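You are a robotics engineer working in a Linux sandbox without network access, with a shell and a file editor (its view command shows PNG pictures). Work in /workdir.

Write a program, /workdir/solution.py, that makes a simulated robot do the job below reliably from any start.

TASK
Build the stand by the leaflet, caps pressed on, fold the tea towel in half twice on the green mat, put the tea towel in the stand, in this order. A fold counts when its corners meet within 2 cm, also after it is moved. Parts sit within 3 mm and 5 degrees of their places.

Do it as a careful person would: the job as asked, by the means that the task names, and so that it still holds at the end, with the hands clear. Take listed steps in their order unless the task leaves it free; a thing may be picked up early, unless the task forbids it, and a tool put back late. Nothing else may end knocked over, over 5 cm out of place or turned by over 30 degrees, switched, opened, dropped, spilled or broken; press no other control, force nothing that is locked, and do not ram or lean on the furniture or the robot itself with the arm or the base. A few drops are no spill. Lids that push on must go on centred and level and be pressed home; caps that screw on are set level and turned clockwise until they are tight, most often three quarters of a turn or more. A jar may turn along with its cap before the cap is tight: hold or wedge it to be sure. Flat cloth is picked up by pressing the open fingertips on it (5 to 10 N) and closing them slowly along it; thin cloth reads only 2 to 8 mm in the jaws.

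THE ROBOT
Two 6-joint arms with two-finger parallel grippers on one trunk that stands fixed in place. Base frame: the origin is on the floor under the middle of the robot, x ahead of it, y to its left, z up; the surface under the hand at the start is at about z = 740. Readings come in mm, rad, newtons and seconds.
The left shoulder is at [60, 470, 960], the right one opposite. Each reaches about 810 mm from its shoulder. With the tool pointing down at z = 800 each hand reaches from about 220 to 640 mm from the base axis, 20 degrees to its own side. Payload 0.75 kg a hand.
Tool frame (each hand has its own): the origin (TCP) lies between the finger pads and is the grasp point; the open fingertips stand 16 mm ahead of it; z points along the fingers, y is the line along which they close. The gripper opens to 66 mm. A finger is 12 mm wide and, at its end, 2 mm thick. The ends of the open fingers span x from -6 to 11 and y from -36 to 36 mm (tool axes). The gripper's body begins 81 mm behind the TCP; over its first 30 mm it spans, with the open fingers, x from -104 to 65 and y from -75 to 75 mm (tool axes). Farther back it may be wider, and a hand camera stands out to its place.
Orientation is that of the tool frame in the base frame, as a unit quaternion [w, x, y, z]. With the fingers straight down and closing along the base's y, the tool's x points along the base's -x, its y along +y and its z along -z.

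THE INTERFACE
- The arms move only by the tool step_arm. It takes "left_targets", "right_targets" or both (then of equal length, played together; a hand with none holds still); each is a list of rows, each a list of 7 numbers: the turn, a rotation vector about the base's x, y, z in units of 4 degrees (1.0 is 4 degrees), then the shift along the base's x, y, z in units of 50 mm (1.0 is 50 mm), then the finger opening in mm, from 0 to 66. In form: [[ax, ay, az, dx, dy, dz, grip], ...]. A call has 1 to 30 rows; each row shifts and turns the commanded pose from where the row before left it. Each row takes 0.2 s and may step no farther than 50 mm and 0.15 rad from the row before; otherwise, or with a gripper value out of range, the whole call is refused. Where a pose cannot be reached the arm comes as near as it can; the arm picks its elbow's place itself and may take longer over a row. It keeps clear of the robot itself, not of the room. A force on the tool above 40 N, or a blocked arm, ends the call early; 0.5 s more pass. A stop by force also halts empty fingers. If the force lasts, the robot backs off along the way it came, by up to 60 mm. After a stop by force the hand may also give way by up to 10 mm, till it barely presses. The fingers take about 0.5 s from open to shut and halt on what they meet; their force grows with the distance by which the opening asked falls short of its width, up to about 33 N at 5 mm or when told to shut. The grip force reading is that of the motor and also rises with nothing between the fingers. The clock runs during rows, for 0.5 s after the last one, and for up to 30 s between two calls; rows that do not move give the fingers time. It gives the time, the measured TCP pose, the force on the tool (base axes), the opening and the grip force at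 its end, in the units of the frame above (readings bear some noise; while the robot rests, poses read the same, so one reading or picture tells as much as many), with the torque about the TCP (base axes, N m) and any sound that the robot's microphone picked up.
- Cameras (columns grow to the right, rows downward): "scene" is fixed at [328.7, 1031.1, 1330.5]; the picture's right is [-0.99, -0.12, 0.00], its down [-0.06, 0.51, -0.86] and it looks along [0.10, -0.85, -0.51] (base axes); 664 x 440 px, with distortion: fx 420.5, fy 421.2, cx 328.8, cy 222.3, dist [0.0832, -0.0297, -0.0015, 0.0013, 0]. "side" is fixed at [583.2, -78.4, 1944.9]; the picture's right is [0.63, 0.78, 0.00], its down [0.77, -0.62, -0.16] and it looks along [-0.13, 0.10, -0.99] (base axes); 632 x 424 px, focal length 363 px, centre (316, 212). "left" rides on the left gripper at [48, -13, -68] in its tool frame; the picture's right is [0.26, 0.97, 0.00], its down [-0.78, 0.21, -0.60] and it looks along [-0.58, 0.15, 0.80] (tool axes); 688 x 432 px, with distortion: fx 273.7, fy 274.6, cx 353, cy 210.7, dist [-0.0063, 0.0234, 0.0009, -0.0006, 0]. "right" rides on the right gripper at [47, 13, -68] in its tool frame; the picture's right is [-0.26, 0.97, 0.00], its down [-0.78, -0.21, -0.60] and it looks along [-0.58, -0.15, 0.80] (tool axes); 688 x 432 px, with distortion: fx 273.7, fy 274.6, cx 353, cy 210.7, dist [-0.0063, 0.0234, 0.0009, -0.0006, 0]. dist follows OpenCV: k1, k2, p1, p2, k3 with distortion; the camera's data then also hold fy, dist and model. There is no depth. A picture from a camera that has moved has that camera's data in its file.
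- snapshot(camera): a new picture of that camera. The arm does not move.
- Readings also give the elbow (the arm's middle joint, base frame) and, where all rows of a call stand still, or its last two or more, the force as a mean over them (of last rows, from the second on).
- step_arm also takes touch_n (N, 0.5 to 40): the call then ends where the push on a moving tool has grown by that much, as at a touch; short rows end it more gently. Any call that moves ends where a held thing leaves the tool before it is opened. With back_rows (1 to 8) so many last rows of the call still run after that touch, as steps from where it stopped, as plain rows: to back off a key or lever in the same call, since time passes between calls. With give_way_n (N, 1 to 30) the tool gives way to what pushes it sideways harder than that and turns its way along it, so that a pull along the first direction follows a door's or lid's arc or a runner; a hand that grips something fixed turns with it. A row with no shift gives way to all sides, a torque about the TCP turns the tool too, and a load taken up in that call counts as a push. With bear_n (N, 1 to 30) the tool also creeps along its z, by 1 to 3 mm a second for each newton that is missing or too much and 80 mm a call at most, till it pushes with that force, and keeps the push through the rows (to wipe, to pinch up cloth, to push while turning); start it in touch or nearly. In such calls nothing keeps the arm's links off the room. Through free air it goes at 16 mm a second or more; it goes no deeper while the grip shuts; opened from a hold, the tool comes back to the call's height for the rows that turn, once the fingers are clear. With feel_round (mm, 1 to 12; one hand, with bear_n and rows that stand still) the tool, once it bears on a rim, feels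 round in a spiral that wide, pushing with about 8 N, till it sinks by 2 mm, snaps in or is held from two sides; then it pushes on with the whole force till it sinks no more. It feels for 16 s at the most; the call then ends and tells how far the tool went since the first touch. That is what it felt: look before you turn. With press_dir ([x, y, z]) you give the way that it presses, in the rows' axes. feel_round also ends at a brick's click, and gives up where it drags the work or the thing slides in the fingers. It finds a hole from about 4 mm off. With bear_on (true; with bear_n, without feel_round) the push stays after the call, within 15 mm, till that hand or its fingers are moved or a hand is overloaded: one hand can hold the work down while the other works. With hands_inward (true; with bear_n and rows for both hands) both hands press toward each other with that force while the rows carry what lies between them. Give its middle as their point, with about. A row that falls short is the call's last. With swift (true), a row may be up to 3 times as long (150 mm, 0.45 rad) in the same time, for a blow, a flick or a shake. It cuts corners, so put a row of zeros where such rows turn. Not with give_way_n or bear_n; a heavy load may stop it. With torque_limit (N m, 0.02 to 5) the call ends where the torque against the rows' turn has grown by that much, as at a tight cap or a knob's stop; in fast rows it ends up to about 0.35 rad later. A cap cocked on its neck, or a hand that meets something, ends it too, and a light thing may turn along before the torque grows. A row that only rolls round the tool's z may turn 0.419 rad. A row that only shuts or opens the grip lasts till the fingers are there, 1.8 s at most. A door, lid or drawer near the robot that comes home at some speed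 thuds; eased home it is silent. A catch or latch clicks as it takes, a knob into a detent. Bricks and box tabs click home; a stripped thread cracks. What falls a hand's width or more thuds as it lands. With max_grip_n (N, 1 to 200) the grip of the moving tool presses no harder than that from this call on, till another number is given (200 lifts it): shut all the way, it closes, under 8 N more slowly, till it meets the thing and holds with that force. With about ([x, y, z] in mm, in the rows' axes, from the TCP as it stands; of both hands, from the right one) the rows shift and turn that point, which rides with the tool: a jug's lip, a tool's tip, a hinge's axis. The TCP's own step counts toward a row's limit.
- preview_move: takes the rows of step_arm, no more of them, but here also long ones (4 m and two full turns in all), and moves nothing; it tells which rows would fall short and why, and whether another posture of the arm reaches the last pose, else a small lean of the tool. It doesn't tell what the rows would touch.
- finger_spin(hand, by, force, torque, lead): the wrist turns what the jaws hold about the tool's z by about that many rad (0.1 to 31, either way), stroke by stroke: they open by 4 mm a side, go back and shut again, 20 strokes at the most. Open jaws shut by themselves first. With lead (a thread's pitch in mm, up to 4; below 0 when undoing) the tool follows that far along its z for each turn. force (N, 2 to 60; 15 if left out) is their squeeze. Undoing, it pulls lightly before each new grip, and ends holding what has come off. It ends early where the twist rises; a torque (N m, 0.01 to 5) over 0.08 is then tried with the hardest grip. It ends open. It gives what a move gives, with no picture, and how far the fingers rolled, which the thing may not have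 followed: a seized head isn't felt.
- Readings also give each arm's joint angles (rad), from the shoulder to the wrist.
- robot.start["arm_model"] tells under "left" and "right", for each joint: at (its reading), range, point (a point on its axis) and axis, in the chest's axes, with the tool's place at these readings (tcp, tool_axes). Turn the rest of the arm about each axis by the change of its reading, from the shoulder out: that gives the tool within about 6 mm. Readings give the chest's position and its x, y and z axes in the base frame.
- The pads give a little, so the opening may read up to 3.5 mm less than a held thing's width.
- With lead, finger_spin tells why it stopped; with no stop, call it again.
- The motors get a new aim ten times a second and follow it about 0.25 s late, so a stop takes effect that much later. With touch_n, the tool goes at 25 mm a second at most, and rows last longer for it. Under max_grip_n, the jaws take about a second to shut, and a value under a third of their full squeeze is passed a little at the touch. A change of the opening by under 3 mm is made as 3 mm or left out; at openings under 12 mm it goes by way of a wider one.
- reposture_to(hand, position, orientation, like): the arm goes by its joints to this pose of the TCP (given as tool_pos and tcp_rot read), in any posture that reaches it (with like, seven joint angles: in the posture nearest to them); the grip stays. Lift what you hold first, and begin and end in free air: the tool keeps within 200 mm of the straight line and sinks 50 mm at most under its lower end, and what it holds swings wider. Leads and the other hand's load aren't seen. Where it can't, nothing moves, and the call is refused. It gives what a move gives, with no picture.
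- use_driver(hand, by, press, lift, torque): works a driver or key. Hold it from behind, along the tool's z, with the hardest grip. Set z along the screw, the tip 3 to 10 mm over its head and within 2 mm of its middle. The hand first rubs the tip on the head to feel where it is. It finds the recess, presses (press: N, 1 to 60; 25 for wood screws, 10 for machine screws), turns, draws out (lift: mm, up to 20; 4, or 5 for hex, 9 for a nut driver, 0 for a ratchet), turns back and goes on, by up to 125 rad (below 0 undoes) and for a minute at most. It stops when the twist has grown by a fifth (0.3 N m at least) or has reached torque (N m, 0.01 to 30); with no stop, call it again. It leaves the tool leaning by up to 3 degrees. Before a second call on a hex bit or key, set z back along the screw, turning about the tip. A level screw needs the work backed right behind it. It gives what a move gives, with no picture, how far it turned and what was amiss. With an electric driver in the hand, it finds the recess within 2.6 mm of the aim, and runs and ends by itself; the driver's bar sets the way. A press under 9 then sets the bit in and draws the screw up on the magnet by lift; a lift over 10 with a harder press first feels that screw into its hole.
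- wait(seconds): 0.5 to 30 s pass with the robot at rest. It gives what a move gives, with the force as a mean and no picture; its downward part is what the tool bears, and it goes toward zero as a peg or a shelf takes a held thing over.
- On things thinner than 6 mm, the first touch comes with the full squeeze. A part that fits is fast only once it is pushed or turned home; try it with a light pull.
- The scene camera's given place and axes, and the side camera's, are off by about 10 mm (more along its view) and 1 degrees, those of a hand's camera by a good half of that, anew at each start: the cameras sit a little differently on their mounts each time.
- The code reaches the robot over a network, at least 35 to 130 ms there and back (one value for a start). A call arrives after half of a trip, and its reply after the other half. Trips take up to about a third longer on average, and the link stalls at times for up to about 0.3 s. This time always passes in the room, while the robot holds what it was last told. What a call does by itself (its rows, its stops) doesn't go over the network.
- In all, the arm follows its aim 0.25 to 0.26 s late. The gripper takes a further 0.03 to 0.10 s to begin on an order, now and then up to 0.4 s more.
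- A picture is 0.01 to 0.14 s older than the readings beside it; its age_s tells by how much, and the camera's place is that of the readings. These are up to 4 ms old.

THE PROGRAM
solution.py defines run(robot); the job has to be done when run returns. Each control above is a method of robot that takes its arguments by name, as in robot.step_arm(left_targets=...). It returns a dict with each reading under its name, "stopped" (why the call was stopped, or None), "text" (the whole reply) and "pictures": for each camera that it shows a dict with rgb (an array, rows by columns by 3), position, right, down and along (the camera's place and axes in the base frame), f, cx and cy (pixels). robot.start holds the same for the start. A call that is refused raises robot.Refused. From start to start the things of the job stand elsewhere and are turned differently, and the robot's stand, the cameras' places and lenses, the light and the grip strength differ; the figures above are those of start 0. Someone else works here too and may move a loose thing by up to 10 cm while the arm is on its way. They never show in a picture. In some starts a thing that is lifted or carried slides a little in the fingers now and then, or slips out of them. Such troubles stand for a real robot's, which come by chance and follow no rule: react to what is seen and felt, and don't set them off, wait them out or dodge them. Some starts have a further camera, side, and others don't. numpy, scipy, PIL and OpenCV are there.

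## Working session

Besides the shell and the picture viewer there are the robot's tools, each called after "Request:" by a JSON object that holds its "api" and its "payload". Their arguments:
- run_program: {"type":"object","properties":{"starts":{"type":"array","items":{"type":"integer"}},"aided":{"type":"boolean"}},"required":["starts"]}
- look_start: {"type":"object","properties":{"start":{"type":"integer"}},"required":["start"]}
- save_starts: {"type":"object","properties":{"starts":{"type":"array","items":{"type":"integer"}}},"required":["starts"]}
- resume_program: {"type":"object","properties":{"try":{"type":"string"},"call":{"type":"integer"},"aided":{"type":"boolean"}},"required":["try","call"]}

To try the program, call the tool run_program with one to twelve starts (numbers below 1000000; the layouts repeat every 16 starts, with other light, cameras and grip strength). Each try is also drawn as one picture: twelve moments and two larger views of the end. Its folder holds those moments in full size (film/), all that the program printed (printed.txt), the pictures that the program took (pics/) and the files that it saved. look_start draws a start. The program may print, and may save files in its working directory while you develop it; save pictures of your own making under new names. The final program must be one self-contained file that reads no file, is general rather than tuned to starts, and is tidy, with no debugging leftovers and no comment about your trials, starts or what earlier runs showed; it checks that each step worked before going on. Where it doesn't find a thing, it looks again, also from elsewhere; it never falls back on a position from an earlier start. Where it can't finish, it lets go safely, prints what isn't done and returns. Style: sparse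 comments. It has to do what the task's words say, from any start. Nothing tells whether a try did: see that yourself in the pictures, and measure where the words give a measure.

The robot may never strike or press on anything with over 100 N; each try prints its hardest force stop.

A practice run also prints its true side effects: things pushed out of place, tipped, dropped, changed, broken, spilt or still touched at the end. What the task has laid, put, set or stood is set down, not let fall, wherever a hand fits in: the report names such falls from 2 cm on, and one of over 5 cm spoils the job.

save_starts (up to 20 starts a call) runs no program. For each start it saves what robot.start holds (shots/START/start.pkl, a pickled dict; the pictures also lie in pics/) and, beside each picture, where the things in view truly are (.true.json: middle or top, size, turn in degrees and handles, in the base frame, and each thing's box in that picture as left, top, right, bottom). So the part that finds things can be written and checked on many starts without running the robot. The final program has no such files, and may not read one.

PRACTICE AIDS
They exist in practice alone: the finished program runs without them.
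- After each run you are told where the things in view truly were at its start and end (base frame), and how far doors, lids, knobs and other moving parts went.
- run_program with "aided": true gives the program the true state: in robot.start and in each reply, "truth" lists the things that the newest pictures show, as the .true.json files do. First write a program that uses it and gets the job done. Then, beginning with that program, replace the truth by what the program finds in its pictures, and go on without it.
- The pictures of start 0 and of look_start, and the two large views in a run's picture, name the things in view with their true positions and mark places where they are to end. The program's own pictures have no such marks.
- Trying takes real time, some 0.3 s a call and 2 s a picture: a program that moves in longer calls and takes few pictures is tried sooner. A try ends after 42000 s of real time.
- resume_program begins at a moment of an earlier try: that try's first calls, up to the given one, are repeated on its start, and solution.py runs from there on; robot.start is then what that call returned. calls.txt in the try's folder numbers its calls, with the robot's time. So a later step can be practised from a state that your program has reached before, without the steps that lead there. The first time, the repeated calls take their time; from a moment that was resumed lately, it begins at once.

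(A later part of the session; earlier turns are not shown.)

```bash
cd /workdir && python3 -c "
import cv2; print(cv2.__version__, cv2.createLineSegmentDetector())" && python3 - <<'EOF'
exec(open('dev/ed.py').read())
f='src/e_find.py'
between(f,"class Bar:","def discs(",'''class Bar:
    """A kind of slat, or the same on its edge. Its frame lies in the middle of its underside, with x along it."""

    def __init__(self, name, colour, length, sign=(), flat=None):
        self.name, self.colour, self.length, self.flat = name, colour, length, flat or self
        width, self.height = (SLAT_HEIGHT, SLAT_WIDTH) if flat else (SLAT_WIDTH, SLAT_HEIGHT)
        self.grip_height, self.grip_width = (SIGN_TOP - 22, 7) if sign else (self.height - 7.5, width - 1)
        self.span = length - 2 * HOLE_INSET
        self.block = np.array([[-length / 2, -width / 2, 0], [length / 2, width / 2, self.height]])
        self.holes = np.array([[side * self.span / 2, 0, self.height] for side in (-1, 1)])
        self.shape = Shape([self.block, *sign], rings=[] if flat else [(*hole, HOLE) for hole in self.holes])


LONG, SHORT = Bar('long slat', WOOD, 280.0), Bar('short slat', TEAL, 220.0)
TIPPED = [Bar('tipped ' + bar.name, bar.colour, bar.length, flat=bar) for bar in (LONG, SHORT)]
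BOARD = Bar('price board', DARK, 220.0, [[[-80, -3.8, SLAT_HEIGHT], [80, 3.8, SIGN_TOP]]])


''')
sub(f,("""    slats = []
    for bar, pose, merit in sorted(found, key=lambda slat: -slat[2]):""",'''    return distinct(found)


def tipped_guesses(shot, bar):
    """Poses in which the bar might stand on its edge, going by straight lines with a narrow strip of its colour beside them."""
    eye, top, along = shot.camera[:3, 3], TRAY + bar.height, np.arange(-bar.length, bar.length, 2.0)
    lines = [cv2.createLineSegmentDetector().detect(shot.rgb[..., channel] * shot.clear)[0] for channel in (0, 2)]
    window = np.pad(np.ones(int(bar.length / 2)), 12, constant_values=-1) * 2 / bar.length
    for first, second in shot.on_plane(np.concatenate(lines), top).reshape(-1, 2, 3):
        line = frame((first + second) / 2, rz(bearing(second - first)))
        if norm(second - first) < 70 or norm((line[:3, 3] - eye)[:2]) > 400:
            continue
        line = line @ frame([0, np.sign(apply(inverse(line), eye)[1]) * SLAT_HEIGHT / 2, 0])
        lanes = apply(line, np.stack(np.broadcast_arrays(along, np.c_[[-8.5, 0, 8.5]], 0), -1))
        shades, colours = lookup(shot.smooth, shot.project(lanes)), shot.colour_at(lanes[1])
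        steps = (norm(shades[::2] - shades[1], axis=2) / (norm(shades[::2] + shades[1], axis=2) + 1)).min(0)
        merits = np.convolve(np.select([colours == bar.colour, colours == UNSEEN], [np.minimum(steps / 0.04, 1), 0.2]), window, 'same')
        centre = apply(line, [along[merits.argmax()], 0, 0])
        for level in (TABLE, TRAY) if merits.max() > 0.6 else ():
            yield frame(eye + (centre - eye) * (level + bar.height - eye[2]) / (top - eye[2]) - bar.height * UP, line[:3, :3])


def find_tipped(shots):
    """The slats that stand on their edge: (bar, pose, merit), best first."""
    found = []
    for shot, bar in itertools.product(shots, TIPPED):
        for guess in tipped_guesses(shot, bar):
            pose = search(bar.shape, guess, shots, np.array([0, 3, 4, 0, 2, 1]), 1000)
            pose, support = fit(bar.shape, pose, shots, np.array([2, 2, 2, 0.1, 1, 1]))
            share = share_of(bar.colour, apply(pose, np.linspace(*bar.holes, 30)), shots)
            say('   tipped', bar.name, pose[:3, 3], float(deg(bearing(pose[:, 0]))), float(support), float(share))  #dev
            if support > 0.6 and share > 0.6 and pose[2, 3] > TABLE - 4:
                found.append((bar, pose, 0.65 + 0.15 * support))
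    return distinct(found)


def distinct(found):
    slats = []
    for bar, pose, merit in sorted(found, key=lambda slat: -slat[2]):'''))
EOF
cd dev; cat > t89.py <<'EOF'
# troubled surveys: tipped slats
from lib import *
import time,os
sol.say=(lambda *a: print(*[np.round(x,2) if not isinstance(x,str) else x for x in a])) if os.environ.get('V') else (lambda *a: None)
def surveys(r):
    S=shots(r); out=[]; cur=[]
    for s in S+[None]:
        if s is not None and s.tag=='survey' and not (cur and cur[-1].arm.name=='right' and s.arm.name=='left'): cur.append(s)
        else:
            if len(cur)>=13: out.append(cur[-13:])
            cur=[s] if s is not None and s.tag=='survey' else []
    return out
if __name__=='__main__':
  for r in sys.argv[1:]:
    for Q in surveys(r)[:int(os.environ.get('N',1))]:
        _,_,st,n=[e for e in records(r,'stand') if e[1]<Q[0].n][-1]
        fitted=[apply(spot,points) for bar,spot in LEAFLET[:n] for points in bar.shape.corners]
        T={tuple(t['centre']):t for s in Q for t in s.truth or [] if t['name'].endswith(' slat') and 45<t.get('tilt',0)<135}
        Q=[s.without(fitted+[seat+p for seat in CAP_SEATS for p in CAP],st) for s in Q]
        t=time.time(); F=find_tipped(Q)
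        print(r,Q[0].n,'true',[(k,v['yaw']) for k,v in T.items()],'found',[(b.name[7],xyy(p).round().tolist(),round(float((m-.65)/.15),2)) for b,p,m in F],round(time.time()-t,1))
EOF
V=1 python3 t89.py 133_start181 133_start183 135_start200 135_start201 135_start205 135_start206 | awk '!/^   tipped/ || $(NF-1)>0.5' | cut -c1-200 | uniq -w 30
```

```text
4.12.0 < cv2.LineSegmentDetector 0x7f4e4ef5cc10>
   tipped tipped long slat [331.12 285.15 740.7 ] 92.06 0.91 0.85
   tipped tipped long slat [327.23 288.23 754.19] 91.72 0.7 0.84
   tipped tipped long slat [331.18 284.7  740.5 ] 92.11 0.91 0.86
   tipped tipped long slat [327.22 288.23 754.21] 91.72 0.7 0.84
   tipped tipped short slat [547.42 365.04 734.85] -88.65 0.53 1.0
   tipped tipped long slat [331.8  273.61 739.35] 92.69 0.84 0.85
   tipped tipped long slat [328.19 269.79 753.56] 92.38 0.67 0.82
   tipped tipped long slat [331.68 273.84 739.82] 92.71 0.85 0.86
   tipped tipped long slat [328.15 269.69 753.71] 92.17 0.66 0.82
   tipped tipped long slat [ 712.72 -126.21  731.21] -91.67 0.55 0.66
   tipped tipped long slat [ 546.5  -369.71  735.17] 173.39 0.57 0.95
   tipped tipped long slat [ 713.01 -114.31  731.31] -91.83 0.55 0.63
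   tipped tipped long slat [ 545.78 -369.57  735.28] 173.42 0.56 0.94
   tipped tipped long slat [ 712.79 -115.6   731.53] -91.59 0.54 0.63
   tipped tipped long slat [301.67  25.54 740.09] 91.36 0.69 0.62
   tipped tipped long slat [ 347.84 -491.39  738.4 ] -96.33 0.64 1.0
   tipped tipped long slat [301.66  25.54 740.13] 91.36 0.69 0.62
   tipped tipped long slat [ 346.42 -503.52  738.52] -96.33 0.63 1.0
133_start181 155 true [((337.0, 286.0, 758.0), -89.0)] found [('l', [331.0, 285.0, 741.0, 92.0], 0.91), ('l', [302.0, 26.0, 740.0, 91.0], 0.69), ('l', [348.0, -483.0, 741.0, -97.0], 0.65)] 6.6
   tipped tipped long slat [239.2  473.42 740.4 ] -90.35 0.67 1.0
   tipped tipped long slat [240.02 472.39 749.55] -90.67 0.69 1.0
   tipped tipped long slat [324.61 306.81 740.66] 90.45 0.67 0.99
   tipped tipped long slat [367.52 307.96 739.98] 90.39 0.55 1.0
   tipped tipped long slat [324.63 306.85 740.58] 90.44 0.66 0.99
   tipped tipped long slat [367.52 307.77 739.96] 90.4 0.55 1.0
   tipped tipped long slat [239.66 473.86 745.42] -90.71 0.69 1.0
   tipped tipped long slat [240.2  471.47 751.7 ] -90.65 0.7 1.0
   tipped tipped long slat [238.53 449.22 734.99] -90.67 0.65 1.0
   tipped tipped short slat [538.7  349.88 739.39] -89.91 0.56 1.0
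   tipped tipped long slat [360.39 307.44 740.46] -89.64 0.61 0.98
   tipped tipped long slat [410.36 302.2  740.73] 90.4 0.7 1.0
   tipped tipped long slat [367.52 308.53 739.82] -89.62 0.54 0.99
   tipped tipped long slat [410.36 302.22 740.72] 90.4 0.7 1.0
   tipped tipped long slat [367.55 308.34 739.74] -89.61 0.55 1.0
   tipped tipped long slat [371.89 310.32 758.68] -89.55 0.51 0.3
   tipped tipped short slat [538.95 350.4  738.87] -89.51 0.56 1.0
   tipped tipped short slat [495.16 349.78 740.74] -89.7 0.55 0.99
   tipped tipped short slat [538.97 350.35 738.83] -89.53 0.56 1.0
   tipped tipped long slat [643.77 -46.74 744.01] -94.83 0.51 0.61
   tipped tipped long slat [410.26 320.03 740.73] 90.36 0.69 0.97
   tipped tipped short slat [452.95 348.93 739.57] -89.68 0.54 1.0
   tipped tipped long slat [367.51 308.4  739.93] 90.37 0.54 1.0
   tipped tipped long slat [257.06 348.18 733.51] 90.25 0.55 1.0
   tipped tipped long slat [367.51 308.49 739.94] 90.37 0.54 1.0
   tipped tipped long slat [257.39 291.04 732.43] 90.31 0.59 1.0
   tipped tipped long slat [642.52 -65.59 743.74] -94.67 0.51 0.6
   tipped tipped long slat [638.58 -99.2  745.29] -94.93 0.51 0.61
   tipped tipped long slat [ 428.89 -518.56  741.08] 18.2 0.74 1.0
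133_start183 242 true [((435.0, -514.0, 761.0), -161.0)] found [('l', [429.0, -519.0, 741.0, 18.0], 0.74), ('l', [410.0, 309.0, 741.0, 90.0], 0.73), ('l', [240.0, 471.0, 752.0, -91.0], 0.7), ('l', [32
   tipped tipped short slat [585.34 428.07 741.34] -90.35 0.52 0.41
   tipped tipped long slat [423.09 369.9  742.17] 90.21 0.7 1.0
   tipped tipped long slat [728.3  374.29 733.26] -123.82 0.59 0.97
   tipped tipped long slat [423.11 370.15 742.12] 90.21 0.7 1.0
   tipped tipped long slat [729.05 375.26 733.18] -123.78 0.6 0.97
   tipped tipped long slat [423.17 370.12 741.91] -89.74 0.7 1.0
   tipped tipped long slat [739.65 391.38 733.24] -123.76 0.59 0.97
   tipped tipped long slat [740.71 392.88 733.21] -123.69 0.59 0.97
   tipped tipped short slat [603.62 431.87 740.15] -90.37 0.53 1.0
   tipped tipped short slat [559.22 431.49 742.64] -90.62 0.54 0.99
   tipped tipped long slat [728.6  374.57 733.17] -123.81 0.6 0.97
   tipped tipped short slat [603.85 435.49 739.59] -90.57 0.52 1.0
   tipped tipped long slat [741.29 393.85 733.21] -123.69 0.59 0.96
   tipped tipped long slat [685.77 -96.12 738.68] 99.42 0.54 0.13
   tipped tipped long slat [663.58   7.17 738.55] -77.28 0.53 0.28
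   tipped tipped long slat [728.55 374.49 733.15] -123.82 0.6 0.97
   tipped tipped long slat [663.42   7.75 738.73] -77.29 0.52 0.28
   tipped tipped long slat [728.53 374.5  733.18] -123.82 0.6 0.97
   tipped tipped short slat [603.62 431.9  740.15] -90.38 0.53 1.0
   tipped tipped long slat [423.08 360.17 742.29] 90.26 0.66 1.0
   tipped tipped long slat [483.31 226.33 731.26] -1.08 0.52 0.93
   tipped tipped long slat [239.55  15.61 737.14] -90.35 0.59 0.0
   tipped tipped long slat [420.04 227.42 731.35] -1.26 0.54 0.89
   tipped tipped long slat [276.31 348.73 735.68] 89.36 0.56 1.0
   tipped tipped long slat [ 460.97 -562.24  735.11] 20.8 0.63 0.57
   tipped tipped long slat [ 503.17 -546.34  735.  ] 20.76 0.57 0.62
   tipped tipped long slat [ 469.27 -559.07  735.15] 20.6 0.63 0.57
135_start200 419 true [] found [('l', [423.0, 370.0, 742.0, 90.0], 0.7)] 11.2
   tipped tipped long slat [305.25 186.65 735.6 ] 89.29 0.73 1.0
   tipped tipped long slat [314.51 407.17 742.  ] -93.4 0.91 1.0
   tipped tipped short slat [693.02 340.3  738.89] -70.7 0.69 1.0
   tipped tipped long slat [690.9   77.13 736.67] -94.53 0.63 0.05
   tipped tipped short slat [698.99 347.68 746.03] -70.88 0.55 0.15
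   tipped tipped long slat [677.9  -55.8  729.08] -94.36 0.53 0.96
   tipped tipped long slat [680.81 -19.54 728.63] -93.85 0.54 0.98
   tipped tipped short slat [692.66 341.15 739.04] -70.77 0.69 1.0
   tipped tipped long slat [304.69 139.76 734.57] 89.26 0.87 1.0
   tipped tipped long slat [313.22 370.03 735.84] 86.42 0.88 1.0
   tipped tipped long slat [304.77 141.11 734.25] 89.25 0.86 1.0
   tipped tipped long slat [ 508.61 -164.59  734.78] 1.35 0.52 0.56
   tipped tipped long slat [303.23 118.49 742.09] 89.09 0.86 1.0
   tipped tipped long slat [ 277.84 -604.98  738.89] -90.87 0.8 1.0
   tipped tipped long slat [ 488.55 -562.85  739.7 ] 11.99 0.54 0.85
   tipped tipped long slat [ 504.56 -559.55  739.55] -167.94 0.54 0.84
135_start201 650 true [((699.0, 349.0, 750.0), 110.0)] found [('l', [313.0, 381.0, 741.0, 87.0], 0.91), ('l', [303.0, 118.0, 742.0, 89.0], 0.86), ('l', [279.0, -601.0, 751.0, -91.0], 0.81), ('s', [692
   tipped tipped long slat [243.41 618.87 739.99] -89.74 0.51 1.0
   tipped tipped long slat [672.65  -8.69 740.88] -70.01 0.55 0.32
   tipped tipped long slat [669.34   0.18 741.16] -69.98 0.54 0.33
   tipped tipped long slat [655.63  54.34 733.89] -69.82 0.58 0.17
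   tipped tipped long slat [672.8   -9.07 740.89] -70.01 0.55 0.32
   tipped tipped long slat [669.39   0.04 741.15] -69.97 0.54 0.32
   tipped tipped long slat [740.91 463.55 734.  ] -111.71 0.57 0.52
   tipped tipped long slat [680.19 -12.3  733.67] -69.76 0.56 0.08
   tipped tipped long slat [654.22  58.4  733.77] -69.99 0.58 0.18
   tipped tipped long slat [741.32 464.55 734.  ] -111.68 0.57 0.53
   tipped tipped long slat [696.31 -73.59 740.7 ] -70.0 0.54 0.28
   tipped tipped long slat [736.07 451.33 733.95] -111.72 0.55 0.53
   tipped tipped long slat [264.13 127.58 734.78] 90.38 0.72 1.0
   tipped tipped short slat [292.3    9.74 739.87] 90.64 0.97 1.0
   tipped tipped long slat [701.69 -87.33 726.58] -69.06 0.52 1.0
   tipped tipped long slat [264.12 108.5  735.95] 90.21 0.73 1.0
   tipped tipped long slat [ 266.22 -296.76  743.32] 90.57 0.57 1.0
   tipped tipped long slat [264.01 110.19 737.2 ] 90.18 0.71 1.0
   tipped tipped short slat [292.29   9.64 739.94] 90.63 0.98 1.0
135_start205 623 true [((287.0, 8.0, 749.0), -90.0)] found [('s', [292.0, 10.0, 740.0, 91.0], 0.98), ('l', [264.0, 47.0, 738.0, 90.0], 0.74)] 10.0
   tipped tipped short slat [545.93 444.26 742.15] -89.27 0.61 0.53
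   tipped tipped long slat [436.74 408.29 741.18] 90.57 0.71 1.0
   tipped tipped short slat [564.84 449.84 740.19] -89.35 0.59 1.0
   tipped tipped short slat [614.45 508.41 740.  ] -90.28 0.54 0.0
   tipped tipped short slat [564.89 449.92 740.04] -89.41 0.59 1.0
   tipped tipped long slat [437.13 363.08 741.76] 90.57 0.62 0.95
   tipped tipped long slat [281.02  -6.54 735.8 ] 88.92 0.96 1.0
   tipped tipped long slat [256.42  73.75 750.2 ] 90.15 0.51 1.0
   tipped tipped long slat [280.56  -7.11 739.76] 89.17 0.92 1.0
   tipped tipped long slat [279.71  -9.66 747.19] 88.96 0.8 0.99
   tipped tipped long slat [256.69  58.53 745.32] 90.27 0.56 1.0
   tipped tipped long slat [281.23  -0.02 734.8 ] -91.07 0.96 1.0
   tipped tipped long slat [279.69  -9.78 747.37] 88.97 0.8 0.99
   tipped tipped long slat [280.77  -7.84 737.75] 89.1 0.94 1.0
   tipped tipped long slat [279.43 -11.35 749.37] 88.97 0.8 0.99
   tipped tipped long slat [256.73  33.24 746.14] 90.26 0.57 1.0
   tipped tipped long slat [281.25   0.08 734.67] -91.07 0.96 1.0
   tipped tipped long slat [ 452.31 -531.47  736.35] 11.3 0.59 0.58
135_start206 350 true [((282.0, -5.0, 749.0), -91.0)] found [('l', [281.0, -4.0, 739.0, -91.0], 0.98), ('l', [437.0, 408.0, 742.0, 91.0], 0.71)] 8.2
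```

```bash
cd /workdir && python3 - <<'EOF'
exec(open('dev/ed.py').read())
f='src/e_find.py'
between(f,"def tipped_guesses(","def distinct(",'''def tipped_guesses(shot, bar):
    """Where a tipped slat might be, going by straight lines with a strip of its colour and size beside them: (bar, pose, merit)."""
    eye, along = shot.camera[:3, 3], np.arange(-bar.length, bar.length, 2.0)
    lines = [cv2.createLineSegmentDetector().detect(shot.rgb[..., channel] * shot.clear)[0] for channel in (0, 2)]
    window = np.pad(np.pad(np.full(int(bar.span / 2), 2 / bar.span), 10), 10, constant_values=-0.04)
    for first, second in shot.on_plane(np.concatenate(lines), TRAY + 14).reshape(-1, 2, 3):
        if norm(second - first) < 70 or norm((first - eye)[:2]) > 400:
            continue
        line = frame((first + second) / 2, rz(bearing(second - first)))
        line = line @ frame([0, np.sign(apply(inverse(line), eye)[1]) * SLAT_HEIGHT / 2, 0])
        _, aside, above = apply(inverse(line), eye)
        across = np.sign(aside) * np.array([-8.5, 0, 8.5, 8.5 + bar.height * abs(aside) / above])
        lanes = apply(line, np.stack(np.broadcast_arrays(along, across[:, None], 0), -1))
        shades, colours = lookup(shot.smooth, shot.project(lanes)), shot.colour_at(lanes[1])
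        steps = norm(shades - shades[1], axis=2) / (norm(shades + shades[1], axis=2) + 1)
        merits = np.tanh(np.minimum(steps[0], steps[2:].max(0)) / 0.07) * (colours == bar.colour)
        merits = np.convolve(np.where(colours == UNSEEN, 0.5, merits), window, 'same')
        if merits.max() > 0.5:
            yield bar, line @ frame([along[merits.argmax()], 0, -bar.height]), 0.7 * merits.max()


def find_tipped(shot, bar, guess):
    """The tipped slat near guess, going by the holes that it shows to a slanted view, and its merit."""
    eye, holes, depths = shot.camera[:3, 3], [], []
    x, y = np.meshgrid(np.arange(-50, 50, 0.5), np.arange(-20, 20, 0.5))
    for end in (-1, 1):
        spots = apply(guess, np.stack([x + end * bar.span / 2, y, 0 * x + bar.height / 2], -1))
        green = cv2.GaussianBlur(lookup(shot.smooth[..., 1], shot.project(spots)), (0, 0), 3)
        solid = green * (shot.colour_at(spots) == bar.colour)
        depth = 1 - (green + 1) / (np.minimum(np.roll(solid, 15, 1), np.roll(solid, -15, 1)) + 1)
        holes.append(spots.reshape(-1, 3)[depth.argmax()])
        depths.append(depth.max())
    first, second = eye + (holes - eye) * bar.span / norm(holes[1] - holes[0])
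    pose = frame((first + second) / 2, rz(bearing(second - first)))
    pose = pose @ frame([0, -np.sign(apply(inverse(pose), eye)[1]) * SLAT_HEIGHT / 2, -bar.height / 2])
    pose, support = fit(bar.shape, pose, [shot], np.array([1, 1.5, 1.5, 0.1, 0.5, 0.5]))
    say('   tipped', pose[:3, 3], np.array(depths), float(support))  #dev
    return pose, (0.6 + 0.3 * support) * (min(depths) > 0.2 and support > 0.35 and pose[2, 3] > TABLE - 6)


''')
EOF
cd dev; python3 - <<'EOF'
exec(open('ed.py').read())
between('t89.py',"        t=time.time()",None,'''        t=time.time(); flat=find_slats(Q,*BOTH_SIDES)
        F=[f for f in distinct([f for f in flat if f[2]>0.75]+[g for s in Q for b in TIPPED for g in tipped_guesses(s,b)]) if f[0] in TIPPED]
        print(r,Q[0].n,n,[(b.name[0],round(float(m),2)) for b,p,m in flat if m<0.85],'true',[(*map(int,k),int(v['yaw'])) for k,v in T.items()],'found',*['%s(%d,%d|%d)%.2f'%(b.name[7],*xyy(p)[[0,1,3]],m/.7) for b,p,m in F[:5]],round(time.time()-t,1))
''')
EOF
python3 t89.py 133_start181 133_start183 135_start201 135_start205 135_start206; N=2 python3 t89.py 135_start200
cat > t90.py <<'EOF'
from lib import *
sol.say=lambda *a: print(*[np.round(x,2) if not isinstance(x,str) else x for x in a])
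for r,n,b,g in (('135_start200',507,TIPPED[0],(700,410,53)),('135_start201',634,TIPPED[1],(695,330,108))):
    for s in [s for s in shots(r,'bar') if s.n>n][:2]:
        G=frame([*g[:2],745],rz(rad(g[2]))); print(apply(inverse(G),s.camera[:3,3]),end=' '); find_tipped(s,b,G)
EOF
python3 t90.py
```

```text
133_start181 155 0 [('l', 0.81), ('s', 0.81), ('s', 0.81), ('s', 0.8), ('s', 0.75), ('l', 0.71), ('l', 0.6)] true [(337, 286, 758, -89)] found s(501,359|91)1.00 l(326,292|92)1.00 l(461,271|91)0.79 l(553,-364|173)0.72 l(346,-492|-96)0.70 16.0
133_start183 242 0 [('l', 0.53)] true [(435, -514, 761, -161)] found l(423,-518|18)0.68 l(711,342|84)0.67 l(241,-401|-159)0.67 l(434,-236|-5)0.61 l(485,-622|-159)0.59 19.6
135_start201 650 7 [] true [(699, 349, 750, 110)] found s(696,343|-71)1.00 l(412,218|-2)0.90 l(676,300|102)0.69 l(679,71|-93)0.66 l(315,398|-93)0.63 6.6
135_start205 623 6 [] true [(287, 8, 749, -90)] found s(291,6|90)1.00 l(414,-210|1)0.88 l(445,167|179)0.73 l(441,-512|0)0.71 l(686,-91|-69)0.68 7.4
135_start206 350 4 [] true [(282, -5, 749, -91)] found l(279,-7|88)1.00 l(283,366|-89)0.72 l(494,239|0)0.67 l(453,170|176)0.66 l(445,-527|11)0.63 9.1
135_start200 419 4 [] true [] found l(432,147|178)0.76 l(470,228|0)0.76 l(590,-373|-69)0.65 l(244,24|-90)0.63 l(394,-594|-37)0.62 19.2
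135_start200 522 5 [('l', 0.68)] true [(691, 406, 750, 52)] found l(693,413|-128)0.89 l(475,229|0)0.77 l(426,146|177)0.66 l(587,-368|-69)0.64 l(755,181|-167)0.62 17.5
[-31.99  66.88 182.89]    tipped [711.17 396.26 748.61] [0.42 0.18] 0.38
[-16.82  92.93 239.68]    tipped [706.42 403.53 760.26] [0.36 0.33] 0.16
[ 45.07  59.7  172.09]    tipped [705.07 345.35 747.51] [0.42 0.45] 0.4
[ 32.    84.02 232.21]    tipped [705.69 345.75 747.67] [0.38 0.44] 0.37
```

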